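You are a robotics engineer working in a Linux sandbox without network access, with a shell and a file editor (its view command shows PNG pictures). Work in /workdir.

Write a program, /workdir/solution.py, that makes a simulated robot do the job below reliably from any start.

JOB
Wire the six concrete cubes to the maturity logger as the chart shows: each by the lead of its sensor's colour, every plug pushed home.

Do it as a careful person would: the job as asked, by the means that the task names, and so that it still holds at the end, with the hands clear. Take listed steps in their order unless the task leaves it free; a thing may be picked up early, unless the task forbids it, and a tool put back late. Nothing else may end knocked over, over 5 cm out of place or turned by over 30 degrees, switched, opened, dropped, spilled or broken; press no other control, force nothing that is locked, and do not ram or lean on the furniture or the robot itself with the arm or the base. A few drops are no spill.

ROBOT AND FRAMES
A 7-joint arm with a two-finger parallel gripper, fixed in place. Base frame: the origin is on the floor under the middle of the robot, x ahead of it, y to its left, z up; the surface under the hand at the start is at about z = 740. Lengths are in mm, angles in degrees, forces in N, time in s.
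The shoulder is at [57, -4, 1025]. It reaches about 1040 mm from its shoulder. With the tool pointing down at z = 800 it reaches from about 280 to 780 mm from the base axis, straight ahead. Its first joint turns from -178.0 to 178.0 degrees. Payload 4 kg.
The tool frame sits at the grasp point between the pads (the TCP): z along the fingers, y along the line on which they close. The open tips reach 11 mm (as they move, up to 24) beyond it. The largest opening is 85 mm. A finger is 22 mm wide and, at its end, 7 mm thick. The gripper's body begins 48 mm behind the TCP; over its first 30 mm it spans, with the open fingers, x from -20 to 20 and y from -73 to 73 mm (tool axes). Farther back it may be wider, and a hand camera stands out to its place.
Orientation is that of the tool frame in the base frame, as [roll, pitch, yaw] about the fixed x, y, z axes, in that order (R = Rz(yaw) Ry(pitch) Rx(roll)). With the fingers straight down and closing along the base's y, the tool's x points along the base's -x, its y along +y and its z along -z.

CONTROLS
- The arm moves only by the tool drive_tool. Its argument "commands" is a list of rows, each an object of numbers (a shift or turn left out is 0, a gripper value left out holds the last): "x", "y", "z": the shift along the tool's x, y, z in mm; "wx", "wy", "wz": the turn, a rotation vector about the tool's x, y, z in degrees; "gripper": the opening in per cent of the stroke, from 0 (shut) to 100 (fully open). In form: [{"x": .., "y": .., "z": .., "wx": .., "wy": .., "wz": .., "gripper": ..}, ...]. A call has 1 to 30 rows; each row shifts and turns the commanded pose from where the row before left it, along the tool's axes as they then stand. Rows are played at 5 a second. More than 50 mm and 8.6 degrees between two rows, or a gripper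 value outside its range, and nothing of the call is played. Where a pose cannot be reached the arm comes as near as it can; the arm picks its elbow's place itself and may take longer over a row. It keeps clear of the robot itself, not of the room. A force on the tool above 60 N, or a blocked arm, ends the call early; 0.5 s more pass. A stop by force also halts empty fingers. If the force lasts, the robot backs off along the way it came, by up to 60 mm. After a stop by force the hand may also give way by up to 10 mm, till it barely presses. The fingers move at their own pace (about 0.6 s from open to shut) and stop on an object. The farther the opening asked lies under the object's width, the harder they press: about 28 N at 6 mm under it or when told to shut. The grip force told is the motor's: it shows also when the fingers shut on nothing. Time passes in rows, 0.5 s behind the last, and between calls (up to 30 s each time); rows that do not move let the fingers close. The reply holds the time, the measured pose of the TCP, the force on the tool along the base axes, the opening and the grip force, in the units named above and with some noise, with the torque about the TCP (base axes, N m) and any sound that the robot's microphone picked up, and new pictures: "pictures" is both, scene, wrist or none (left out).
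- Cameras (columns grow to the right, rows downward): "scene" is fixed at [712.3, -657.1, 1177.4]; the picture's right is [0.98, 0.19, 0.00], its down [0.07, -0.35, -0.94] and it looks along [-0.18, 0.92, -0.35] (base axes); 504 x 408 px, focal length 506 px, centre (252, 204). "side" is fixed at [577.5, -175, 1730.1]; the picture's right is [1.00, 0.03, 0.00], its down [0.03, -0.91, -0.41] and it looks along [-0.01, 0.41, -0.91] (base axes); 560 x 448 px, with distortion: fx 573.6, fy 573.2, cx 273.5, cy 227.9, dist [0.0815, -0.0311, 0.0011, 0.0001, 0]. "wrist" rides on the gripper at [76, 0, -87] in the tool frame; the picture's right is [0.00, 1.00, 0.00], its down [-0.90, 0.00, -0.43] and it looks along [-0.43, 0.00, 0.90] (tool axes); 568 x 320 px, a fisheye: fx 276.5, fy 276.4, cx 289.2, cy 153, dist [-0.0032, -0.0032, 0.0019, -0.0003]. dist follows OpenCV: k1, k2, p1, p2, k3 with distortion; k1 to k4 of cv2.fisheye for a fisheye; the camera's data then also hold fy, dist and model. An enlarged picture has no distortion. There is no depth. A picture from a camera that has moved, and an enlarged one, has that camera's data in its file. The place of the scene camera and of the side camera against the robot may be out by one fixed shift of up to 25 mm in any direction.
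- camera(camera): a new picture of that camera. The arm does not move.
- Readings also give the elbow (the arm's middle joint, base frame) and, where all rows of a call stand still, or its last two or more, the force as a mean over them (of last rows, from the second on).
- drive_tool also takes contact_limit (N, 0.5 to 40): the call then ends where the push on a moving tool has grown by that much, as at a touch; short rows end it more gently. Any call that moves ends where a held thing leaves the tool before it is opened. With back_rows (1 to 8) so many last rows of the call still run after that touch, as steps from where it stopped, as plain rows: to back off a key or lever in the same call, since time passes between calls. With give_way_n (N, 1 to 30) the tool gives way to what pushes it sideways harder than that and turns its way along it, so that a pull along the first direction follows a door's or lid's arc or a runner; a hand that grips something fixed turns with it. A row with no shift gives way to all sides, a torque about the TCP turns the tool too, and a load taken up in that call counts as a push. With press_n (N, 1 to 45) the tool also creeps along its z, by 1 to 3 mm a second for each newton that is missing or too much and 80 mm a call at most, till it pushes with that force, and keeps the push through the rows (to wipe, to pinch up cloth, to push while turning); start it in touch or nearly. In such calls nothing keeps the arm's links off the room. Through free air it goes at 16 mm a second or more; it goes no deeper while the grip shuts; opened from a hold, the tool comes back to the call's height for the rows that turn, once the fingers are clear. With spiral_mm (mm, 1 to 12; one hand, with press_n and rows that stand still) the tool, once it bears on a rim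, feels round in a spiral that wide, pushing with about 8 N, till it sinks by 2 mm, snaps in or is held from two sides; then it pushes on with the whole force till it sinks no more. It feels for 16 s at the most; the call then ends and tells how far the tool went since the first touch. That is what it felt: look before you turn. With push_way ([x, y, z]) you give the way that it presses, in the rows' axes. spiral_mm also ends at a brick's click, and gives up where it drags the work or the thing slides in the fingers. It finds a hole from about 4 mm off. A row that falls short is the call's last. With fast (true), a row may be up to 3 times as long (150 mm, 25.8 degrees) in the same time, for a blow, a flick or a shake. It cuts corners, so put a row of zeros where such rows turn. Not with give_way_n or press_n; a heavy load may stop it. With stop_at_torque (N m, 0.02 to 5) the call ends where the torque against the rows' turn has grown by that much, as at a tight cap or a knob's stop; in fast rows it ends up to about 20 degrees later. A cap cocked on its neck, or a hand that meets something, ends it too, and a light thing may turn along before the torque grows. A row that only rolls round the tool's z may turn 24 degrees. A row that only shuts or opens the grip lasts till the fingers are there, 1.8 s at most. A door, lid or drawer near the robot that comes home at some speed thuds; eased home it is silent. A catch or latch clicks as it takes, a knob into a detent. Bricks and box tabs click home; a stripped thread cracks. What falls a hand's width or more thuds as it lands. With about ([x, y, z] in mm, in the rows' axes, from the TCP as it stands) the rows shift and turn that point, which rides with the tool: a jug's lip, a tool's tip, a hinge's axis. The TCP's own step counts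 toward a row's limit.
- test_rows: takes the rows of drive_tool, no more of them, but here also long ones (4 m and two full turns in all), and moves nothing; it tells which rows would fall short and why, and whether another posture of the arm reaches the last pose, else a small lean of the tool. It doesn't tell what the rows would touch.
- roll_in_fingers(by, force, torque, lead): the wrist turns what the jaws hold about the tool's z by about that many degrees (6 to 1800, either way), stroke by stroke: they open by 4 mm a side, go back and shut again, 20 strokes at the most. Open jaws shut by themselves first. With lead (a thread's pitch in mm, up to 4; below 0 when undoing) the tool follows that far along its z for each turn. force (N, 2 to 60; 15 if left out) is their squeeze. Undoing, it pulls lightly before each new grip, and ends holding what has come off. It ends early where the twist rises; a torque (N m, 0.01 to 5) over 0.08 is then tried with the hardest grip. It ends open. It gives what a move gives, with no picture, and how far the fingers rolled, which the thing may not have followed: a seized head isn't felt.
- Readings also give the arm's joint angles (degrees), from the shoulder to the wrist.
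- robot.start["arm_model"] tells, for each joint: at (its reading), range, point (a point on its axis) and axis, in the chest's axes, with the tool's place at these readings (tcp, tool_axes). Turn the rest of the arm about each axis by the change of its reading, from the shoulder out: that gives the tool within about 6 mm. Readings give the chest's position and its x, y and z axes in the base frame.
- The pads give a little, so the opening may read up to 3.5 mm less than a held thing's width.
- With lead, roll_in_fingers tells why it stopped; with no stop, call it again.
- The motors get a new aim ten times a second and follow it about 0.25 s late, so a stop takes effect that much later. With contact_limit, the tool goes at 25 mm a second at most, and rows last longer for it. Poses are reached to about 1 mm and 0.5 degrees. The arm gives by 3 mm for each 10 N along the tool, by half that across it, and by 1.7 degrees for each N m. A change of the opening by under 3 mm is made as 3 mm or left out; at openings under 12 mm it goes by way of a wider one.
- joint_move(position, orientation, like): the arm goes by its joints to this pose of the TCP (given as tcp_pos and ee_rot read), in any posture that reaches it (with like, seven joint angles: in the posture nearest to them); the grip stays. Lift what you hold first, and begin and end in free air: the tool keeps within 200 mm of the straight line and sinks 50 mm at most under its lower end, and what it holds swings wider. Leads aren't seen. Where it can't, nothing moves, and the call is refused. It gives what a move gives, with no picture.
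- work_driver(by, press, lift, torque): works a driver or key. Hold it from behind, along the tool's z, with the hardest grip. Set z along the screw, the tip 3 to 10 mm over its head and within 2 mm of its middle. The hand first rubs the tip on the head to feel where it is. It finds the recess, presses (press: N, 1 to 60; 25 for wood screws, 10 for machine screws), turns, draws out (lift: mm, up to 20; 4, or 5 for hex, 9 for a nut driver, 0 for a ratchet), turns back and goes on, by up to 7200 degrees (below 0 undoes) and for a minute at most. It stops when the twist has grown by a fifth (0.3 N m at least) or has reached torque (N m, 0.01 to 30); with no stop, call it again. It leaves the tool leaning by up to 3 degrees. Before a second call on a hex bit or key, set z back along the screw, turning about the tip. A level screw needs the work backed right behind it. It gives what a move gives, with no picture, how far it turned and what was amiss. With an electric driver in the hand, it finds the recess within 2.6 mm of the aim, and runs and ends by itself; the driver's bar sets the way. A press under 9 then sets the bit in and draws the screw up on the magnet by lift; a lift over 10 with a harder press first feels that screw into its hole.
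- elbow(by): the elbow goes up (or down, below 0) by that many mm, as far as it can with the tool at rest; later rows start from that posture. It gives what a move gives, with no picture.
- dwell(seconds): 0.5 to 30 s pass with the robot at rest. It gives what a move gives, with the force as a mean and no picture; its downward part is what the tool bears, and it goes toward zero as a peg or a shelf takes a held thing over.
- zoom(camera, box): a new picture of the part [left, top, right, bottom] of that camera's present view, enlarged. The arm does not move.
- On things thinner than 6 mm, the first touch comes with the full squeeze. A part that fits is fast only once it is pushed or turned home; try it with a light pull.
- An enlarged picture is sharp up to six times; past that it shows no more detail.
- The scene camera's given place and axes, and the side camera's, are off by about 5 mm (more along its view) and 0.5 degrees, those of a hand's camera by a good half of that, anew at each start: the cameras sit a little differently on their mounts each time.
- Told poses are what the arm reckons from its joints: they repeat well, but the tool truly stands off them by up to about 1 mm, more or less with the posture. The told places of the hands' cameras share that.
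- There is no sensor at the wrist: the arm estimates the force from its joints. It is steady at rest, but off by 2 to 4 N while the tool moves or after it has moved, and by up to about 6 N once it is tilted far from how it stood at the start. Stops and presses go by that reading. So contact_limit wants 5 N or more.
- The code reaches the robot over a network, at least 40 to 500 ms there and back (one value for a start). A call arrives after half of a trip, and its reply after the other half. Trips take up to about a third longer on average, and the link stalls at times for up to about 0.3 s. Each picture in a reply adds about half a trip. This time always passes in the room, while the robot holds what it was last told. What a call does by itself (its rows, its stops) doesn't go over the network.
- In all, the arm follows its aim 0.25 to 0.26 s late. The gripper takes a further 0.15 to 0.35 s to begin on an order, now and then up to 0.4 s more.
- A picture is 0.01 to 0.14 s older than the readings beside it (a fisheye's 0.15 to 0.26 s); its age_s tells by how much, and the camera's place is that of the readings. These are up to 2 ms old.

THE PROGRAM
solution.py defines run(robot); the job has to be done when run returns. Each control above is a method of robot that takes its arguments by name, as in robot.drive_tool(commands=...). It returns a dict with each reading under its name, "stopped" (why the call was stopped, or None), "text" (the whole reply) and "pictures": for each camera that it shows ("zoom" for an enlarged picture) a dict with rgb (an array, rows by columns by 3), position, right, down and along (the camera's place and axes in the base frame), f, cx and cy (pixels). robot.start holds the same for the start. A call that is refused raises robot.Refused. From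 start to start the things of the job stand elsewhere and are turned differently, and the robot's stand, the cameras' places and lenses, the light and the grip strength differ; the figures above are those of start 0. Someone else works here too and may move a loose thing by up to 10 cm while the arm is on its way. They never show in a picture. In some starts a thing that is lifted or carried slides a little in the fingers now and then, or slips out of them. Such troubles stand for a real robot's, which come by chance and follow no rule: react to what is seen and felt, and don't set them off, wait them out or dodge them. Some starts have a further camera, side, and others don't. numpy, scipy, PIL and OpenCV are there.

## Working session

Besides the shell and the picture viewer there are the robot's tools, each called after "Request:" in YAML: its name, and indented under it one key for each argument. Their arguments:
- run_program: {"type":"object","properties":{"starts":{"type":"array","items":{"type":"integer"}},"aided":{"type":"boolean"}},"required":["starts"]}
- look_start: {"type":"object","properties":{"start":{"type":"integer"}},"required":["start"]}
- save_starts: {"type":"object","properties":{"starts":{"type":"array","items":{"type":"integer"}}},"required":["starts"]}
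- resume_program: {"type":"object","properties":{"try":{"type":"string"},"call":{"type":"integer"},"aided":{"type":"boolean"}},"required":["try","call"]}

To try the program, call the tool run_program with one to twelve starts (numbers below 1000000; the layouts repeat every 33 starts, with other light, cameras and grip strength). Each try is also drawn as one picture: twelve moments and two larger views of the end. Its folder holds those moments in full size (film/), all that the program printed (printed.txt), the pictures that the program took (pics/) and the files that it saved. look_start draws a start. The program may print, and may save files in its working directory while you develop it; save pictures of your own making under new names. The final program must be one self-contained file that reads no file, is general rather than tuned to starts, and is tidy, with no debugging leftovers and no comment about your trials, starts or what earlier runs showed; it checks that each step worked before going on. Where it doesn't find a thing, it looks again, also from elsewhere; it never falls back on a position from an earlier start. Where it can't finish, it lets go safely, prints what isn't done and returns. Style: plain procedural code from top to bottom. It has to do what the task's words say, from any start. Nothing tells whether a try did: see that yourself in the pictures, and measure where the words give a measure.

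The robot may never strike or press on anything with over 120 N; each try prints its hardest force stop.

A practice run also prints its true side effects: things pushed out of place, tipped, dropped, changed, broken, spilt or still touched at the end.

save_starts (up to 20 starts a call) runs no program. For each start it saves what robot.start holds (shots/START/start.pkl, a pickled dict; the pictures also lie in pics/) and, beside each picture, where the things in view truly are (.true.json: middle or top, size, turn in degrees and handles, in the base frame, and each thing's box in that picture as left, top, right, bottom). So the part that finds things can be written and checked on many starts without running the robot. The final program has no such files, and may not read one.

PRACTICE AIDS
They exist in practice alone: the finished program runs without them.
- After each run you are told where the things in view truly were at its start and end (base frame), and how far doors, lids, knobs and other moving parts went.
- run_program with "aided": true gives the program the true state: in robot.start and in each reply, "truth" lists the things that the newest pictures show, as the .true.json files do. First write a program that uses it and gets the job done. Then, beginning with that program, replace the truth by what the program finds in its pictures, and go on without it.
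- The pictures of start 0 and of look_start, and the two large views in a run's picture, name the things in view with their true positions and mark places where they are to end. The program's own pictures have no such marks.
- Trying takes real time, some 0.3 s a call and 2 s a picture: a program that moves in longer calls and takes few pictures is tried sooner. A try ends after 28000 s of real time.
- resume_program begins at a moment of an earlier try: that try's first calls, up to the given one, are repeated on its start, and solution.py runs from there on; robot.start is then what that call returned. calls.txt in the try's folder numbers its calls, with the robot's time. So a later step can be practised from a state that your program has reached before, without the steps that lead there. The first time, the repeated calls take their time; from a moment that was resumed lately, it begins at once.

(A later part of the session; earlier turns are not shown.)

```bash
cd /workdir; ls; ls dev; wc -l dev/p*.py solution.py; python3 dev/sm.py 23
```

```text
dev
old
pics
runs
shots
solution.py
start0
a.png
b.png
base0.py
br.py
build.sh
c.png
cal.pkl
ds.pkl
ds.py
e1.py
e2.py
e3.py
e4.py
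e5.py
e6.py
ed.py
ends.py
held.py
hov.py
ins.py
jobs.pkl
kin0.py
lay.py
lg.sh
mont.py
multi.py
p1_core.py
p2_see.py
p3_things.py
p4_chart.py
p5_plugs.py
p6_survey.py
p7_pick.py
p8_plug.py
p9_dev.py
pics.py
rp.py
show.py
sm.py
t1.py
t10.py
t11.py
t12.py
t13.py
t14.py
t15.py
t16.py
t17.py
t18.py
t19.py
t2.py
t20.py
t21.py
t22.py
t23.py
t24.py
t25.py
t26.py
t27.py
t28.pkl
t28.py
t29.py
t3.py
t30.py
t31.py
t32.py
t33.py
t34.py
t35.py
t4.py
t5.py
t6.py
t7.py
t8.py
t9.py
util0.py
x1.py
x2.py
x3.py
   549 dev/p1_core.py
    84 dev/p2_see.py
    99 dev/p3_things.py
    71 dev/p4_chart.py
    98 dev/p5_plugs.py
    87 dev/p6_survey.py
   399 dev/p7_pick.py
   291 dev/p8_plug.py
    27 dev/p9_dev.py
    13 dev/pics.py
  1705 solution.py
  3423 total
START 28
 L18 #13 bL: c fs T HP b...*
 L37 #19 bS: c fl fs T HP b....*
 L65 #26 pL: c fs T HP b....*
 L86 #32 pS: c fs T(w5.6) c fs T HP b.....*
 L118 #40 wL: c T HP b....*
 L135 #46 wS: c T HP b....*
 L152 #52 gL: c T HP b.....*
 L170 #58 gS: c T HP b....*
 L187 #64 yL: c T HP b....*
 L204 #70 yS: c T HP b....*
 L221 #76 rL: c fs T(7.8,0,0.59) T(3.8,-2,0.88) HP b....*
 L244 #83 rS: c T HP b...*  [t 1370]
START 29
 L18 #13 pL: c T HP b....*
 L34 #19 pS: c fs T HP b......*
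 L57 #25 wL: c T HP b...*
 L73 #31 wS: c T HP b...*
 L89 #37 rL: c fs T HP b....*
 L110 #43 rS: c T HP b...*
 L126 #49 bL: c fs T HP b...*
 L146 #55 bS: c T HP b.....*
 L164 #61 yL: c T HP b...*
 L180 #67 yS: c fs T HP b.....*
 L202 #73 gL: c T HP b...*
 L218 #79 gS: c fs T HP b...*  [t 1337]
START 30
 L18 #13 wL: c T HP b...*
 L36 #20 wS: c T HP b....*
 L53 #26 bL: c fs T HP b....*
 L74 #32 bS: c fs T HP b....*
 L95 #38 gL: c T(t2.5)s T HP b....*
 L116 #44 gS: c T HP b....*
 L133 #50 pL: c T HP b....*
 L150 #56 pS: c T HP b.....*
 L168 #62 rL: c T HP b....*
 L185 #68 rS: c fs T(4.6,-3,0.88) T HP b....*
 L208 #75 yL: c T HP b....*
 L225 #81 yS: c T HP b.....* <moved w61> <DOUBT yellow sensor> <moved y44>  [t 1453]
START 31
 L18 #13 bL: c fs T HP b...*
 L37 #19 bS: c fs T(7.4,-2,0.85) T(7.8,0,0.46) T(9.6,-4,0.35)s T(11.0,-5,0.48) T HP b....*
 L69 #29 wL: c fs T(t3.4)s T(t3.5)l f(w0.0)(t14.7) c fl T(10.0,-3,0.99) T(7.8,5,1.25) T(7.0,-2,1.30)s T(6.8,-1,1.11) T HP b...*
 L128 #45 wS: c ~ c c c c c fs T(9.2,11,0.60) T(8.4,12,0.61) T(7.6,-2,0.40)s T(8.6,12,0.41) T(w1.6) c f(t3.5)l Ts T(9.8,-13,0.79) T(-3.4,1,0.58)s T(-5.2,-7,1.07) HP b....*
 L279 #104 pL: c T H(m0.68)P b....*
 L296 #110 pS: c T HP b.....*
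 L314 #116 gL: c d(t4.3)l T HP b....*
 L338 #123 gS: c fl T HP b....*
 L362 #130 yL: c T HP b...*
 L378 #136 yS: c fs T HP b....*
 L399 #142 rL: c fs T HP b....*
 L420 #148 rS: c T HP b....* <DOUBT white logger> <OPEN white logger>
 L446 #158 wL: c T HP b...* <DOUBT white logger> <OPEN white logger>
 L471 #168 wL: c f(t3.2)s T(3.8,-5,0.97) HP b....* <moved w70>  [t 2499]
START 32
 L18 #13 bL: c fs T HP b....*
 L38 #19 bS: c fs T(10.6,-1,0.44) T(6.8,-2,0.84) T(6.4,-2,0.85)s T(6.6,-1,0.74) T HP b.....*
 L71 #29 wL: c T HP b....*
 L88 #35 wS: c T H(3.2,11,0.90)pP b....*
 L106 #42 pL: c fl T HpP b....*
 L131 #50 pS: c f(t4.3)l T HP b.....*
 L156 #57 rL: c fs T HP b....*
 L177 #63 rS: c fs T HP b....*
 L198 #69 gL: c d(t2.7)l T HP b....*
 L222 #76 gS: c T HP b....*
 L239 #82 yL: c dl T HP b....*
 L263 #89 yS: c T(6.8,-1,0.85) T(6.8,-1,0.75) T(7.0,0,0.51)s T(10.0,0,0.49) T HP b.....*  [t 1558]
START 34
 L18 #13 bL: c fl T HP b...*
 L40 #20 bS: c f(t3.6)l T(-1.0,-8,0.93) HP b....*
 L64 #27 wL: c T HP b...*
 L80 #33 wS: c T HpP b....*
 L98 #40 pL: c ~ ~ fl T HpP b....*
 L132 #51 pS: c f(t2.8)s T HP b.....*
 L154 #57 rL: c T(t3.0)s T HP b....*
 L175 #63 rS: c fs T(-14.4,-18,0.88) T(-14.0,-19,0.86) T(0.4,-17,0.89)s T(-12.0,-18,0.87) T(-21.4,-18,0.94) T(-11.8,-18,0.84)l T(0.2,-16,0.89)s T(-0.6,-17,0.85)s T(-8.0,-22,0.82) T(-11.4,-14,0.79) T(-2.0,-10,0.84) HP b....*
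 L231 #80 gL: c ~ dl fl fl T(-0.6,-11,0.84)s T(-0.6,-9,0.83) HP b....*
 L277 #91 gS: c T HP b.....*
 L295 #97 yL: c T HpP b....*
 L313 #104 yS: c f <FORCE [0,-18,4] [-121,152,800]> <STOPPED None>L! c T HpP b.....*  [t 2094]
START 37
 L18 #13 bL: c fs T HP b...*
 L37 #19 bS: c fs T(w6.2) c T HP b....*
 L64 #27 gL: c fs T(t3.9)s T(t3.7)l T HP b.....*
 L97 #34 gS: c T HP b...*
 L114 #41 wL: c fs T HP b...*
 L135 #48 wS: c n0
 L158 #68 pL: c f(t4.3)l T HP b....*
 L182 #75 pS: c f(t3.7)s T(w6.2) c T HP b.....*
 L210 #83 rL: c fs T HP b....*
 L231 #89 rS: c T HP b....*
 L248 #95 yL: c T HP b....*
 L265 #101 yS: c T HP b......* <DOUBT yellow sensor>
 L292 #111 wS: <moved w32> <DOUBT yellow sensor>
 L314 #128 wS: <DOUBT yellow sensor>  [t 2037]
START 38
 L18 #13 bL: c f(w0.0) c n0 dl n0 c f <STOPPED the held thing left the tool; the commanded pose is >L! c fl fs T(-16.6,-3,1.02) T(-16.0,0,0.94) T(-14.8,0,0.96)s T(-16.6,-1,0.97) T(-16.8,-1,0.89) T(-19.2,-3,0.95)l fs Tl
 L93 #32 bS: c fs T HpP b....*
 L115 #39 wL: c fs T HP b....*
 L139 #46 wS: c T HP b....*
 L156 #52 rL: c fs T HP b...*
 L176 #58 rS: c fs T(4.0,-2,0.89) HP b....*
 L197 #64 gL: c T HpP b...*
 L214 #71 gS: c ~ fl T(-2.6,-15,0.78)s T(-1.6,-15,0.82)l T HP b..*
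 L249 #81 pL: c g0 c ~ ~ dl n0 c fs T HP b....*
 L289 #93 pS: c fs T HppP b.....*
 L313 #101 yL: c ~ ~ d(t3.7)l T HpP b....*
 L341 #110 yS: c T HppP b.....*
 L367 #121 bL: c0 c0 c0 c0 c0 c n0 dl n0 c T HP b....*  [t 2226]
START 40
 L18 #13 wL: c fs T(5.6,-1,1.20) T HP b....*
 L43 #21 wS: c fs T HP b..*
 L62 #27 bL: c fs T(-0.2,-7,0.81) H(m0.79)P b....*
 L83 #33 bS: c T HpP b...*
 L103 #41 gL: c T HP b....*
 L120 #47 gS: c fs T(-7.8,-3,0.65) T(-5.6,0,0.66) T HP b..*
 L143 #55 rL: c T H(m0.57)Ps T(1.2,-16,0.77)s T(-0.4,-11,0.78)l T H(m0.77)P b...*
 L180 #67 rS: c T HP b...*
 L196 #73 pL: c ~ ~ c fl fl fl fl fs T(9.4,-3,0.56) T HP b....*
 L270 #92 pS: c T HpP b.....*
 L289 #99 yL: c T HP b....*
 L306 #105 yS: c T HP b....* <moved w16>  [t 1677]
START 44
 L18 #13 bL: c fs T HP b....*
 L38 #19 bS: c fs T(5.2,-1,0.62) T(-1.8,0,0.56) <FORCE [2,-13,-2] [-183,134,835]> <STOPPED None>L! c T HP b....*
 L73 #29 pL: c fs T HP b....*
 L94 #35 pS: c fs T HP b....*
 L115 #41 yL: c T HP b....*
 L132 #47 yS: c fs T(-5.8,-2,0.89) T(-6.2,-2,0.91) T(-5.8,-2,0.99)s T(-8.2,-6,0.99) T(-7.2,-8,0.95) T(-5.8,-10,0.97)l T(-1.6,-7,0.98) HP b.......!.0 b.....*
 L186 #61 gL: c T HP b...*
 L202 #67 gS: c T HP b.............0 b.......*
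 L237 #74 wL: c T(t3.8)s T HP b....*
 L258 #80 wS: c T HP b....*
 L275 #86 rL: c fs T HP b...*
 L295 #92 rS: c T HP b....* <moved w35>  [t 1576]
START 50
 L18 #13 bL: c fs T HP b...*
 L37 #19 bS: c fs T(w5.5) c T HP b.....*
 L65 #27 pL: c fs T HP b....*
 L86 #33 pS: c fs T HP b.....*
 L108 #39 wL: c T HP b....*
 L125 #45 wS: c T HP b....*
 L142 #51 gL: c ~ fl T HP b....*
 L166 #58 gS: c fs T(w6.5) c T HP b....*
 L193 #66 rL: c fs T(9.4,-2,0.68) T H(m0.80)P b....*
 L216 #73 rS: c T(6.8,-2,0.71) T HP b....*
 L235 #80 yL: c fs T HP b....*
 L256 #86 yS: c f(t3.2)l fs T(w0.0) c fl n0 c fs T(-18.0,-14,0.99) T(-12.8,-12,0.94) T(-12.0,-11,0.90)s T(w0.0) c T(-5.8,-8,0.95) T(-4.2,-9,0.93) HP b....*  [t 1749]
START 58
 L18 #13 bL: c fs T HP b..*
 L36 #19 bS: c f(t3.7)s T(4.0,-2,0.74) HpP b....*
 L58 #26 pL: c fs T(w6.7)(t2.5) c fl T HP b....*
 L92 #35 pS: c T HP b.....*
 L110 #41 wL: c f(t2.3)l T HP b.....*
 L135 #48 wS: c f(t3.2)s T HP b...*
 L155 #54 gL: c T HP b...*
 L171 #60 gS: c T HP b....*
 L188 #66 rL: c fs T(5.8,-2,0.81) T HP b....*
 L211 #73 rS: c T HP b....*
 L228 #79 yL: c T HP b.....*
 L246 #85 yS: c T HP b.....*  [t 1459]
```

```bash
cd /workdir; cat dev/p1_core.py dev/p2*.py
```

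```text
"""Wire six concrete cubes to the maturity logger as its chart shows."""
from itertools import permutations, product

import cv2
import numpy as np
from scipy.optimize import least_squares, linear_sum_assignment, minimize
from scipy.spatial.distance import cdist
from scipy.spatial.transform import Rotation

# Sizes of the things on the bench, in mm.
BENCH_Z = 740.0
LOGGER_TOP = BENCH_Z + 51.3
CUBE_SIDE = 100.0
CUBE_TOP = BENCH_Z + CUBE_SIDE
SENSOR_TOP = CUBE_TOP + 15.3
SENSOR_RADIUS = 18.7
RING_RADIUS = 8.7
HOLE_RADIUS = 2.3
SOCKET_PITCH = 33.0
PLUG_RADIUS = 6.0
PLUG_Z = BENCH_Z + PLUG_RADIUS
BOOT_RADIUS = 3.8
BOOT_END, BARREL_BACK, BARREL_FRONT, PIN_TIP = -26.0, -18.0, 12.0, 26.0  # from the plug's middle
CHART_SIZE = (430.0, 305.0)
CHART_LEAN = 30.0
CHART_ROWS = 229.0 - 32.8 * np.arange(6)
SWATCH_COLUMN, SWATCH_SIZE, DIGIT_COLUMN = -64.0, (60.0, 18.0), 127.0
UP = np.array([0.0, 0.0, 1.0])
POST = (np.array([-90.0, 200.0, 1000.0]), np.eye(3), np.array([50.0, 50.0, 1000.0]))  # on the robot's stand
BENCH = (UP * BENCH_Z / 2, np.eye(3), np.array([2000.0, 2000.0, BENCH_Z / 2]))

# The hand, in mm and degrees.
CAMERA_PLACE = np.array([76.0, 0.0, -87.0])
PAD_HALF, PAD_END = 11.0, 23.1
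PAD_CORNER = np.array([PAD_HALF, 0.0, PAD_END])
OPENING, LOOSE_OPENING = 24.0, 16.0
PICK_TILT = 50.0
PINCH = 9.0  # how far behind its middle a plug is held
HOVER = 55.0
CARRY_HEIGHT = 870.0
PUSHES = [(18, 0, 0), (30, 0, 0), (36, 0, 0), (38, -3, 0), (40, 3, 0), (42, 0, -3), (44, 0, 3), (46, -5, 0), (48, 5, 0),
          (50, 0, -5), (50, 0, 5), (52, 0, 0)]  # forces in N on a plug: down, along the hand's facing and across it
GIVE = 0.45  # mm that the arm gives for each N
SWIVELS, FLIPS = np.tile(np.arange(-60, 61, 15.0), 2), np.repeat([0, 180], 9)  # the arm's postures for one pose
ROUGH_HAND = np.array([(10, 0, 22, 22), (0, 25, 0, 24), (0, -25, 0, 24), (0, 48, -50, 26), (0, -48, -50, 26), (0, 0, -60, 35),
                       (-35, 0, -88, 26), (78, 0, -88, 22), (58, 0, -150, 40), (0, 0, -125, 44), (0, 0, -185, 44),
                       (0, 0, -245, 44), (0, 0, -310, 60)], float)  # balls [x, y, z, radius] that cover the hand

# Views in which to look for plugs: along the row, away from the robot, the camera's distance and the least score.
FIRST_VIEWS = [(0, 175, 380, 0.5), (-180, 200, 330, 0.5), (180, 200, 330, 0.5)]
MORE_VIEWS = [(0, 220, 300, 0.33), (0, 100, 280, 0.33), (-260, 160, 330, 0.33), (260, 160, 330, 0.33), (-420, 160, 330, 0.4),
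              (420, 160, 330, 0.4), (-200, -40, 330, 0.4), (200, -40, 330, 0.4)]

# Each lead colour's hue, how far that may be off, and the saturation under which it isn't that colour.
HUES = {"red": (2, 10, 0.35), "yellow": (58, 12, 0.2), "green": (130, 28, 0.25),
        "blue": (214, 18, 0.3), "purple": (277, 24, 0.25)}
COLOURS = [*HUES, "white"]

# The digits 1 to 6 as pen strokes.
DIGITS = [[(1, 4), (5, 1), (5, 15), (1, 15), (9, 15)],
          [(1, 4), (3, 1), (7, 1), (9, 4), (8, 7), (2, 12), (1, 15), (9, 15)],
          [(1, 4), (3, 1), (7, 1), (9, 4), (5, 8), (9, 11), (7, 15), (3, 15), (1, 12)],
          [(7, 15), (7, 1), (1, 11), (9, 11)],
          [(8, 1), (2, 1), (1, 8), (5, 6), (9, 9), (8, 14), (4, 15), (1, 13)],
          [(9, 3), (6, 1), (2, 3), (1, 10), (3, 15), (7, 15), (9, 11), (7, 7), (1, 9)]]


# ---------------------------------------------------------------- geometry

def wrap(degrees):
    return (degrees + 180.0) % 360.0 - 180.0


def heading(vector):
    vector = np.asarray(vector, float)
    return np.degrees(np.arctan2(vector[..., 1], vector[..., 0]))


def level(degrees):
    """The horizontal unit vector with this heading."""
    angle = np.radians(degrees)
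    return np.stack([np.cos(angle), np.sin(angle), np.zeros_like(angle)], -1)


def hand_axes(pose):
    """The tool's axes for poses [x, y, z, facing, tilt, roll].

    The camera's side of the hand points to the heading 'facing'; 'tilt' swings the
    fingers towards that heading and 'roll' leans the hand sideways about it.
    """
    pose = np.asarray(pose, float)
    angles = np.stack([pose[..., 3], pose[..., 5], -pose[..., 4]], -1)
    return Rotation.from_euler("ZXY", angles, degrees=True).as_matrix() * [1, -1, -1]


def pose_with(point, place, facing, tilt, roll=0.0):
    """The poses that put a point given in the tool's frame at a place."""
    angles = np.stack(np.broadcast_arrays(facing, tilt, roll), -1).astype(float)
    pose = np.concatenate([np.zeros_like(angles), angles], -1)
    pose[..., :3] = place - (hand_axes(pose) @ np.asarray(point, float)[..., None])[..., 0]
    return pose


def shifted(pose, by):
    pose = np.array(pose, float)
    pose[..., :3] += by
    return pose


def pose_from(place, axes):
    angles = Rotation.from_matrix(axes * [1, -1, -1]).as_euler("ZXY", degrees=True)
    return np.concatenate([place, angles[..., [0, 2, 1]] * [1, -1, 1]], -1)


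def present_pose(job):
    reading = job["reading"]
    return pose_from(reading["tcp_pos"], Rotation.from_euler("xyz", reading["ee_rot"], degrees=True).as_matrix())


def in_base(poses, points):
    """Where points given in the tool's frame are, for each pose."""
    return poses[..., None, :3] + np.asarray(points, float) @ np.swapaxes(hand_axes(poses), -1, -2)


def combinations(*choices):
    """Every combination of the choices, as one flat array for each."""
    return [values.ravel().astype(float) for values in np.meshgrid(*choices)]


def to_bench(job, points):
    """Base frame to bench frame: along the row of sockets, away from the robot, up."""
    return (np.asarray(points, float) - job["origin"]) @ job["bench"]


def from_bench(job, points):
    return np.asarray(points, float) @ job["bench"].T + job["origin"]


# ---------------------------------------------------------------- pictures

def camera_axes(picture):
    return np.array([picture["right"], picture["down"], picture["along"]], float).T


def project(picture, points):
    """The pixels at which points show."""
    seen = (np.asarray(points, float) - picture["position"]) @ camera_axes(picture)
    off_axis = np.maximum(np.hypot(seen[..., 0], seen[..., 1]), 1e-9)
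    if picture.get("model") == "fisheye":
        scale = np.arctan2(off_axis, seen[..., 2]) / off_axis
    else:
        scale = 1 / np.maximum(seen[..., 2], 1e-3)
    return seen[..., :2] * (scale * picture["f"])[..., None] + [picture["cx"], picture["cy"]]


def sight_lines(picture, pixels):
    flat = (np.asarray(pixels, float) - [picture["cx"], picture["cy"]]) / picture["f"]
    if picture.get("model") == "fisheye":
        angle = np.maximum(np.linalg.norm(flat, axis=-1, keepdims=True), 1e-9)
        lines = np.concatenate([flat * np.sin(angle) / angle, np.cos(angle)], -1)
    else:
        lines = np.concatenate([flat, np.ones_like(flat[..., :1])], -1)
    lines = lines @ camera_axes(picture).T
    return lines / np.linalg.norm(lines, axis=-1, keepdims=True)


def at_height(picture, pixels, z):
    """The points at height z that show at these pixels."""
    lines = sight_lines(picture, pixels)
    return picture["position"] + lines * (z - picture["position"][2]) / lines[..., 2:]


def sample(picture, points, image=None):
    """The picture's colours at a grid of points; NaN outside the picture."""
    pixels = (project(picture, points) - 0.5).astype(np.float32)
    image = picture["rgb"] if image is None else image
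    return cv2.remap(image.astype(np.float32), pixels[..., 0], pixels[..., 1], cv2.INTER_LINEAR,
                     borderMode=cv2.BORDER_CONSTANT, borderValue=(np.nan,) * 4)


def plane_grid(centre, right, down, half_width, half_height, step):
    """A grid of points on a plane, in rows and columns like a picture of it."""
    across = np.arange(-round(half_width / step), round(half_width / step) + 1) * step
    along = np.arange(-round(half_height / step), round(half_height / step) + 1) * step
    return centre + across[None, :, None] * right + along[:, None, None] * down


def top_grid(centre, half, step, facing=0.0):
    return plane_grid(centre, level(facing), level(facing - 90), half, half, step)


def corrected(picture, error):
    """The picture with the hand camera's mounting error taken out."""
    axes = camera_axes(picture)
    turned = axes @ Rotation.from_rotvec(error[3:], degrees=True).as_matrix()
    return dict(picture, position=np.array(picture["position"]) + axes @ error[:3],
                right=turned[:, 0], down=turned[:, 1], along=turned[:, 2])


def close_up(job, centre, radius):
    """An enlarged picture, by the hand camera, of a ball round a place."""
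    note(job, job["robot"].dwell(seconds=0.5))
    lens, pose = job["lens"], present_pose(job)
    axes = hand_axes(pose)
    in_tool = (np.asarray(centre, float) - pose[:3]) @ axes
    column, row = project(lens, in_tool)
    half = lens["f"] * np.arctan(radius / np.linalg.norm(in_tool - lens["position"]))
    height, width = lens["rgb"].shape[:2]
    half = min(max(half, 30.0), height / 2)
    column, row = np.clip(column, half, width - half), np.clip(row, half, height - half)
    box = [float(v) for v in (column - half, row - half, column + half, row + half)]
    picture = job["robot"].zoom(camera="wrist", box=box)["pictures"]["zoom"]
    keep(job, picture)  # DEV
    return corrected(picture, job["camera error"])


def lens_in_tool(job):
    """The hand camera's plain picture, with its place and axes in the tool's frame."""
    picture, pose = job["reading"]["pictures"]["wrist"], present_pose(job)
    axes = hand_axes(pose)
    lens = dict(picture, position=(np.array(picture["position"]) - pose[:3]) @ axes)
    for name in ("right", "down", "along"):
        lens[name] = np.array(picture[name]) @ axes
    return lens


# ---------------------------------------------------------------- reach and room

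def arm_sizes(start):
    model = start["arm_model"]
    points = np.array(model["point"]) + start["chest position"]
    tcp = np.array(model["tcp"]) + start["chest position"]
    return {"shoulder": np.array([points[0, 0], points[0, 1], points[1, 2]]),
            "upper": np.linalg.norm(points[3] - points[1]),
            "fore": np.linalg.norm(points[5] - points[3]),
            "hand": np.linalg.norm(tcp - points[5]),
            "range": np.array(model["range"])}


def turned(axis, angles):
    """The matrices of turns about the y or z axis."""
    cos, sin = np.cos(np.radians(angles)), np.sin(np.radians(angles))
    one, nil = np.ones_like(cos), np.zeros_like(cos)
    rows = [[cos, nil, sin], [nil, one, nil], [-sin, nil, cos]] if axis == "y" else [[cos, -sin, nil], [sin, cos, nil], [nil, nil, one]]
    return np.moveaxis(np.array(rows), (0, 1), (-2, -1))


def ball_joint(axes):
    """The angles about z, y and z that give these axes."""
    return np.degrees([np.arctan2(axes[..., 1, 2], axes[..., 0, 2]), np.arccos(np.clip(axes[..., 2, 2], -1, 1)),
                       np.arctan2(axes[..., 2, 1], -axes[..., 2, 0])])


def postures(job, poses):
    """For each pose and each posture of elbow and wrist: the joint angles, and their least distance from a limit."""
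    arm, poses = job["arm"], np.atleast_2d(poses)[:, None]
    axes = hand_axes(poses[:, 0])[:, None]
    wrist = poses[..., :3] - arm["hand"] * axes[..., 2] - arm["shoulder"]
    span, upper, fore = np.linalg.norm(wrist, axis=-1), arm["upper"], arm["fore"]
    bend = np.arccos(np.clip((span ** 2 - upper ** 2 - fore ** 2) / (2 * upper * fore), -1, 1))
    rise, bend = np.degrees([np.arctan2(fore * np.sin(bend), upper + fore * np.cos(bend)), bend])
    upper_axes = (turned("z", heading(wrist)) @ turned("y", np.degrees(np.arccos(wrist[..., 2] / span)))
                  @ turned("z", SWIVELS) @ turned("y", -rise))
    swing, lean, twist = ball_joint(upper_axes)
    back = np.abs(wrap(swing - heading(wrist))) > 90
    roll, flex, spin = ball_joint(np.swapaxes(upper_axes @ turned("y", bend), -1, -2) @ axes * [-1, -1, 1])
    joints = np.stack([wrap(swing + 180 * back), np.where(back, -lean, lean), wrap(180 * back - twist), bend + 0 * twist,
                       wrap(FLIPS - roll), np.where(FLIPS, -flex, flex), wrap(FLIPS - spin)], -1)
    spare = np.minimum(joints - arm["range"][:, 0], arm["range"][:, 1] - joints).min(-1)
    elbow_room = room_for((arm["shoulder"] + upper * upper_axes[..., 2])[..., None, :], 110, job["walls"])
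    return joints, np.minimum.reduce([spare, joints[..., 3] - 15, flex - 10, elbow_room / 4 + 2])


def spare_along(job, stages):
    """For each posture, the least distance from a limit while the hand passes through a few stages, each a set of poses."""
    joints, spares = zip(*[postures(job, poses) for poses in stages])
    jumps = np.ptp(joints, axis=0).max(-1) > 90
    return np.minimum(np.min(spares, 0), 20) - 0.06 * np.abs(SWIVELS) - 20 * jumps


def spare_at(job, poses, heights=(0.0,)):
    """For each pose and posture, the least distance from a limit while the hand rises by these heights."""
    return spare_along(job, [shifted(poses, UP * height) for height in heights])


def poses_at(job, joints):
    """The poses that rows of joint angles give."""
    arm = job["arm"]
    upper = Rotation.from_euler("ZYZ", joints[:, :3] * [1, 1, -1], degrees=True)
    fore = upper * Rotation.from_euler("Y", joints[:, 3:4], degrees=True)
    axes = (fore * Rotation.from_euler("ZYZ", joints[:, 4:] * [-1, 1, -1], degrees=True)).as_matrix() * [-1, -1, 1]
    wrist = arm["shoulder"] + arm["upper"] * upper.apply(UP) + arm["fore"] * fore.apply(UP)
    return pose_from(wrist + arm["hand"] * axes[:, :, 2], axes)


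def hand_balls(opening):
    """Balls [x, y, z, radius] in the tool's frame that cover the hand."""
    inner = opening / 2
    balls = [(x, inner + 3.5, z, 3.5) for x in (-7.5, 0, 7.5) for z in (19.5, 12, 4, -4, -11)]
    balls += [(x, inner + 10, z, 4) for x in (-6, 6) for z in (13, 4, -5)]
    for part in np.linspace(0, 1, 6):
        balls += [(x, (inner + 20) * (1 - part) + 61 * part, -20 - 42 * part, 7) for x in (-8, 8)]
        balls += [(x, (inner + 6) * (1 - part) + 14 * part, -20 - 45 * part, 7) for x in (-13, 13)]
    balls += [(0, 45, -70, 14), (0, 22, -72, 20)]
    balls += [(-45, 9, z, 11) for z in (-74, -86, -98)] + [(60, 30, -154, 20)]
    balls += [(x, -y, z, radius) for x, y, z, radius in balls]
    balls += [(80, 0, -84, 19), (55, 0, -99, 10), (60, 0, -154, 20)]
    balls += [(27 * np.cos(a), 27 * np.sin(a), -94, 11) for a in np.arange(12) * np.pi / 6]
    balls += [(0, 0, z, 42) for z in range(-125, -280, -30)] + [(0, 0, -310, 60)]
    return np.array(balls, float)


def block(centre, facing, size, lean=0.0):
    """An obstacle: a box with its middle, its axes and half its size."""
    axes = Rotation.from_euler("ZX", [facing, -lean], degrees=True).as_matrix()
    return np.asarray(centre, float), axes, np.asarray(size, float) / 2


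def room_for(points, radii, blocks):
    """The least gap between each set of balls and the obstacles."""
    gap = np.full(points.shape[:-2], np.inf)
    for centre, axes, half in blocks:
< truncated lines 323-373 >
...:3], axis=0)[:, :, None])[:, :, 0]
    turns = Rotation.from_matrix(back @ axes[1:]).as_rotvec(degrees=True)
    return [dict(zip(("x", "y", "z", "wx", "wy", "wz"), map(float, row))) for row in np.c_[shifts, turns]]


def miss(job, goal):
    """How far the hand is from poses, with a degree counted as 2 mm."""
    pose = present_pose(job)
    angle = Rotation.from_matrix(hand_axes(pose).T @ hand_axes(goal)).magnitude()
    return np.linalg.norm(pose[:3] - goal[..., :3], axis=-1) + 2 * np.degrees(angle)


def go(job, *goals, opening=None, step=40.0, **options):
    """Drive in straight lines through poses; True if nothing stopped the arm. A hand that feels its way ends at ease."""
    starts = [present_pose(job), *goals]
    rows = rows_through(starts[0], np.vstack([line_of_poses(*ends, step) for ends in zip(starts, goals)])) + [{"x": 0.0}]
    if opening is not None:
        rows[0]["gripper"] = float(opening / 0.85)
    for first in range(0, len(rows), 30):
        if note(job, job["robot"].drive_tool(commands=rows[first:first + 30], **options))["stopped"]:
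            return False
    if "contact_limit" in options and 1.5 < miss(job, goals[-1]) < 30:
        note(job, job["robot"].drive_tool(commands=rows_through(goals[-1], line_of_poses(goals[-1], present_pose(job), 20))))
    return True


def set_fingers(job, opening):
    rows = [{"gripper": float(opening / 0.85)}, {"x": 0.0}, {"x": 0.0}]
    return note(job, job["robot"].drive_tool(commands=rows))["gripper_width"]


def stages_between(job, start, goal, turn, berth):
    """Poses on the way to a goal.

    With a berth, an end at the row of sockets is passed that far behind the row, and the hand turns before it leaves the
    logger's back, where a lead hangs slack and can't wind round it.
    """
    legs = [[start], [np.r_[goal[:3], start[3] + turn, goal[4:]]]]
    if berth:
        ends = to_bench(job, [start[:3], goal[:3]])
        middle = np.clip(min(ends[:, 0], key=abs), -80, 80)
        for leg, (along, away, z) in zip(legs, ends):
            if away < berth - 30:
                places = [[along + np.clip((middle - along) / 3, -60, 60), berth, z], [middle, berth + 30, z]]
                leg += [np.r_[place, leg[0][3:]] for place in from_bench(job, places)]
    corners = legs[0] + legs[1][::-1]
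    counts = [int(max(np.linalg.norm(change[:2]) / 45, np.abs(change[3:]).max() / 14)) + 2 for change in np.diff(corners, axis=0)]
    return np.vstack([np.linspace(*ends, count)[:-1] for *ends, count in zip(corners, corners[1:], counts)] + corners[-1:])


def route(job, starts, start_costs, stages, least_height, onward):
    """The cheapest ways from some postures through stages to above the last one: for each posture there, its cost and way.

    Each stage may be raised, tilted or moved in or out, and the wrist may flip at it where the hand has room to swing.
    """
    lift, tilt, outward = combinations([0, 35, 70, 110, 160, 220], [0, -20, 20, -40, 40], [0, -50, 50, -110])
    aside = 0.04 * np.abs(tilt) + 0.03 * np.abs(outward)
    twin = np.roll(np.arange(len(lift) * len(FLIPS)).reshape(len(lift), -1), len(FLIPS) // 2, 1).ravel()
    ways, totals = np.array(starts, float)[:, None], np.array(start_costs, float)
    for number, stage in enumerate(stages):
        poses = shifted(np.tile(stage, (len(lift), 1)), outward[:, None] * level(heading(stage[:3] - job["arm"]["shoulder"])))
        poses[:, 2], poses[:, 4] = np.maximum(stage[2], least_height + lift), stage[4] + tilt
        joints, spare = postures(job, poses)
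        room = rough_room(job, poses)
        costs = np.maximum(25 - room, 0) + 3 * np.maximum(8 - room, 0) + 0.015 * lift + aside * (30 if number == 0 else 1)
        costs = costs[:, None] + 0.01 * np.abs(SWIVELS)
        if number == len(stages) - 1:
            spare = np.minimum(spare, spare_at(job, stage, [0, -onward]))
            jumps = np.abs(joints - postures(job, stage)[0]).max(-1) > 90
            costs += np.maximum(14 - spare, 0) + 5000 * (jumps | (aside[:, None] > 0))
        costs, joints = (costs + np.maximum(7 - spare, 0) + 200 * np.maximum(2 - spare, 0)).ravel(), joints.reshape(-1, 7)

        alive = totals < totals.min() + 200
        sums = totals[alive, None] + cdist(ways[alive, -1], joints, "sqeuclidean") / 400
        ways, totals = np.concatenate([ways[alive][sums.argmin(0)], joints[:, None]], 1), sums.min(0) + costs
        spin = np.abs((joints - joints[twin]) @ [0, 0, 0, 0, 1, 0, 1])
        by_flip = totals[twin] + costs + 25 + joints[:, 5] ** 2 / 40 + spin / 3
        flips = np.nonzero((by_flip < np.minimum(totals, totals.min() + 200)))[0]
        if len(flips):
            flips = flips[room_between(job, joints[twin[flips]], joints[flips], 7) > 25]
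        ways[flips], totals[flips] = ways[twin[flips]], by_flip[flips]
        ways = np.concatenate([ways, joints[:, None]], 1)
    best = totals.reshape(len(lift), -1).argmin(0) * len(FLIPS) + np.arange(len(FLIPS))
    return totals[best], ways[best]


def corners_of(job, way):
    """As few of a way's postures as keep the hand near it, and as clear, when the joints move evenly between them."""
    way = np.vstack([np.linspace(one, other, int(np.abs(other - one).max() / 40) + 2)[:-1]
                     for one, other in zip(way, way[1:]) if np.any(one != other)] + [way[-1:]])
    poses, first, corners = poses_at(job, way), 0, []
    room = np.minimum(rough_room(job, poses), 30)
    while first < len(way) - 1:
        for last in range(len(way) - 1, first, -1):
            passed = poses_at(job, np.linspace(way[first], way[last], 30))
            gaps = cdist(passed[:, :3], np.vstack(np.linspace(poses[first:last, :3], poses[first + 1:last + 1, :3], 6)))
            if max(gaps.min(0).max(), gaps.min(1).max()) < 25 and np.abs(way[last] - way[first]).max() < 130:
                if np.all(rough_room(job, passed) > room[first + gaps.argmin(1) % (last - first)] - 12):
                    break
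        corners.append(way[last])
        first = last
    return corners


def ways_to(job, start, starts, start_costs, goal, with_lead, least_height, onward):
    """For each posture above a goal, the cost of the best way there and its joint angles.

    With a lead in tow, the hand keeps behind the row of sockets and turns the shorter way, where that can be done.
    """
    turn, found = wrap(goal[3] - start[3]), []
    other_turn = turn - np.copysign(360, turn)
    choices = [(turn, 130, 0), (turn, 80, 40), (other_turn, 130, 100), (turn, 0, 150)] if with_lead else [(turn, 0, 0), (other_turn, 0, 10)]
    for turn, berth, toll in choices:
        if all(costs.min() > toll + 30 for costs, _ in found):
            found.append(route(job, starts, start_costs + toll, stages_between(job, start, goal, turn, berth), least_height, onward))
    best = np.argmin([costs for costs, _ in found], 0)
    return np.min([costs for costs, _ in found], 0), [found[choice][1][posture] for posture, choice in enumerate(best)]


def move_joints(job, joints, halvings=4):
    """Move the joints evenly to these angles, in shorter pieces where the robot finds no way; True if it got there."""
    pose = poses_at(job, joints[None])[0]
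    angles = Rotation.from_matrix(hand_axes(pose)).as_euler("xyz", degrees=True)
    try:
        reading = job["robot"].joint_move(position=pose[:3].tolist(), orientation=angles.tolist(), like=joints.tolist())
    except job["robot"].Refused:
        if halvings == 0: log(job, "  REFUSED", pose, joints, np.round(job["reading"]["joint angles"]))  # DEV
        halfway = (job["reading"]["joint angles"] + joints) / 2
        return halvings > 0 and move_joints(job, halfway, halvings - 1) and move_joints(job, joints, halvings - 1)
    if np.abs(reading["joint angles"] - joints).max() > 35: log(job, "  OFF", np.round(reading["joint angles"]), joints.round())  # DEV
    if np.linalg.norm(reading["wrist_force"]) > 12: log(job, "  FORCE", np.round(reading["wrist_force"]), to_bench(job, pose[:3]).round() if "bench" in job else "")  # DEV
    return not note(job, reading)["stopped"]


def travel(job, goal, least_height=830.0, onward=0.0, later_costs=0.0):
    """Go up, over and down to a pose from which the hand is to go so far on down; True if it got there.

    The way ends where a lead in tow begins to pull.
    """
    costs, ways = ways_to(job, present_pose(job), [job["reading"]["joint angles"]], np.zeros(1), goal, holding(job), least_height, onward)
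    way = ways[np.argmin(costs + later_costs)]
    log(job, "  way", costs.min(), np.min(costs + later_costs), "n", len(corners_of(job, way)), "turn", wrap(np.diff(poses_at(job, way)[:, 3])).sum(), "flips", int((np.abs(np.diff(way[:, 4])) > 170).sum()), "top", poses_at(job, way)[:, 2].max(), "q", way[-1].round())  # DEV
    most_pull = max(13, pull(job) + 4) if holding(job) else np.inf
    for joints in corners_of(job, way):
        if not move_joints(job, joints) and job["reading"]["stopped"] or pull(job) > most_pull:
            log(job, "  STOPPED", job["reading"]["stopped"])  # DEV
            return False
    if np.linalg.norm(present_pose(job)[:2] - goal[:2]) > 40:
        return False
    if miss(job, goal) > 2 and not go(job, goal):
        log(job, "  DOWN", job["reading"]["stopped"])  # DEV
        return False
    if miss(job, goal) > 5: log(job, "  MISS", present_pose(job) - goal, job["reading"]["wrist_force"])  # DEV
    return miss(job, goal) < 10


def holding(job):
    return job["reading"]["gripper_width"] > 0.8 and job["reading"]["gripper_force"] > 5


def pull(job):
    return np.linalg.norm(job["reading"]["wrist_force"])


def look_at(job, target, distance, radius, slope=0.0, facing=None):
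    """A picture of a place from about this distance and slope off the vertical."""
    facing = heading(target - job["arm"]["shoulder"]) if facing is None else facing
    turn, lean, farther = combinations(np.arange(-90, 91, 15), np.arange(-30, 46, 5), [0, 40, 80, 140])
    aim = CAMERA_PLACE + (distance + farther)[:, None] * [-np.sin(np.radians(18)), 0, np.cos(np.radians(18))]
    poses = pose_with(aim, target, facing + turn, slope + lean + 18)
    cost = np.abs(lean) + 0.1 * np.abs(turn) + 0.15 * farther + 20 * np.maximum(6 - spare_at(job, poses).max(1), 0)
    cost += 5 * np.maximum(30 - hand_room(job, poses, 85, job["cables"].values()), 0)
    if miss(job, poses[cost.argmin()]) > 5:
        travel(job, poses[cost.argmin()])
    if job["reading"]["gripper_width"] < 80:
        set_fingers(job, 85)
    return close_up(job, target, radius)


# ---------------------------------------------------------------- seeing the logger

def orange_places(pictures):
    """Places where the pictures show the logger's orange, the largest patch first."""
    found = []
    for picture in pictures:
        hsv = cv2.cvtColor(cv2.GaussianBlur(picture["rgb"], (3, 3), 0), cv2.COLOR_RGB2HSV)
        mask = cv2.morphologyEx(cv2.inRange(hsv, (8, 150, 60), (20, 255, 255)), cv2.MORPH_OPEN, np.ones((3, 3)))
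        count, _, stats, middles = cv2.connectedComponentsWithStats(mask)
        for i in range(1, count):
            if sight_lines(picture, middles[i])[2] < -0.1:
                place = at_height(picture, middles[i], (BENCH_Z + LOGGER_TOP) / 2)
                area = stats[i, cv2.CC_STAT_AREA] * (np.linalg.norm(place - picture["position"]) / picture["f"]) ** 2
                if 250 < np.hypot(*place[:2]) < 850:
                    found.append((area, place))
    return [place for _, place in sorted(found, key=lambda item: -item[0])]


def socket_row(picture, near, half, angles):
    """The best match for six white rings in a row: its score, middle and heading."""
    grid = top_grid(np.array([*near[:2], LOGGER_TOP]), half, 1.0)
    grey = np.nan_to_num(sample(picture, grid).mean(2))
    radius = np.hypot(*np.mgrid[-13:14, -13:14])
    ring = cv2.GaussianBlur(((radius > 2.5) & (radius < RING_RADIUS)).astype(np.float32), (0, 0), 0.8)
    match = np.pad(cv2.matchTemplate(grey, ring, cv2.TM_CCOEFF_NORMED), 13)
    match = cv2.dilate(np.clip(match, 0, 1), np.ones((3, 3)))
    best = (0.0, near, 0.0)
    for angle in angles:
        steps = np.round((np.arange(6)[:, None] - 2.5) * SOCKET_PITCH * level(-angle)[[1, 0]]).astype(int)
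        score = np.mean([np.roll(match, step, (0, 1)) for step in steps], 0)
        if score.max() > best[0]:
            best = (score.max(), grid.reshape(-1, 3)[score.argmax()], angle)
    return best


def fit_circle(picture, near, radius, leeway):
    """A level circular edge of about this radius: its middle, its radius and the share of it seen."""
    spokes = level(np.arange(0, 360, 5.0))
    step = 0.15
    centre = np.array(near, float)
    for band in (leeway, leeway / 2, 1.2):
        radii = radius + np.arange(-band, band + step, step)
        colours = sample(picture, centre + spokes[:, None] * radii[None, :, None])
        colours = cv2.GaussianBlur(colours, (9, 1), 1.5)
        edges = np.nan_to_num(np.linalg.norm(np.gradient(colours, axis=1), axis=2))
        clear = edges.max(1) > max(1.0, 0.2 * np.percentile(edges.max(1), 80))
        if clear.sum() < 20:
            return centre, radius, 0.0
        points = spokes[clear, :2] * radii[edges.argmax(1)][clear, None]
        fit = least_squares(lambda c: np.linalg.norm(points - c[:2], axis=1) - c[2], [0, 0, radius],
                            loss="cauchy", f_scale=0.25)
        centre[:2] += fit.x[:2]
    return centre, fit.x[2], np.sum(np.abs(fit.fun) < 0.4) / len(spokes)


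def socket_places(middle, angle):
    return middle + (np.arange(6)[:, None] - 2.5) * SOCKET_PITCH * level(angle)


def ring_sighting(picture, middle, angle):
    """Which of the logger's rings show clearly, and at which pixels."""
    score, seen, _ = socket_row(picture, middle, 110, [angle])
    guess = seen if score > 0.6 and np.linalg.norm(seen - middle) < 15 else middle
    fits = [fit_circle(picture, place, RING_RADIUS, 4) for place in socket_places(guess, angle)]
    clear = [k for k, (_, radius, share) in enumerate(fits) if share > 0.6 and abs(radius - RING_RADIUS) < 0.7]
    return picture, clear, project(picture, np.array([fit[0] for fit in fits]))[clear]


def fit_logger(sightings, middle, angle):
    """The hand camera's mounting error and the logger's middle and heading, from several views."""
    def misfit(unknown):
        places = socket_places(unknown[6:9], unknown[9])
        errors = [unknown[:3] / [3, 3, 5], unknown[3:6] / 0.25, [(unknown[8] - LOGGER_TOP) / 0.1]]
        for picture, clear, pixels in sightings:
            if clear:
                scale = np.linalg.norm(middle - picture["position"]) / picture["f"]
                off = (project(corrected(picture, unknown[:6]), places[clear]) - pixels) * scale
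                errors += [off.mean(0) / 0.6, 2 * np.arcsinh((off - off.mean(0)).ravel() / 0.3)]
        return np.concatenate(errors)

    fit = least_squares(misfit, np.r_[np.zeros(6), middle, angle])
    return fit.x[:6], fit.x[6:9], fit.x[9]
```

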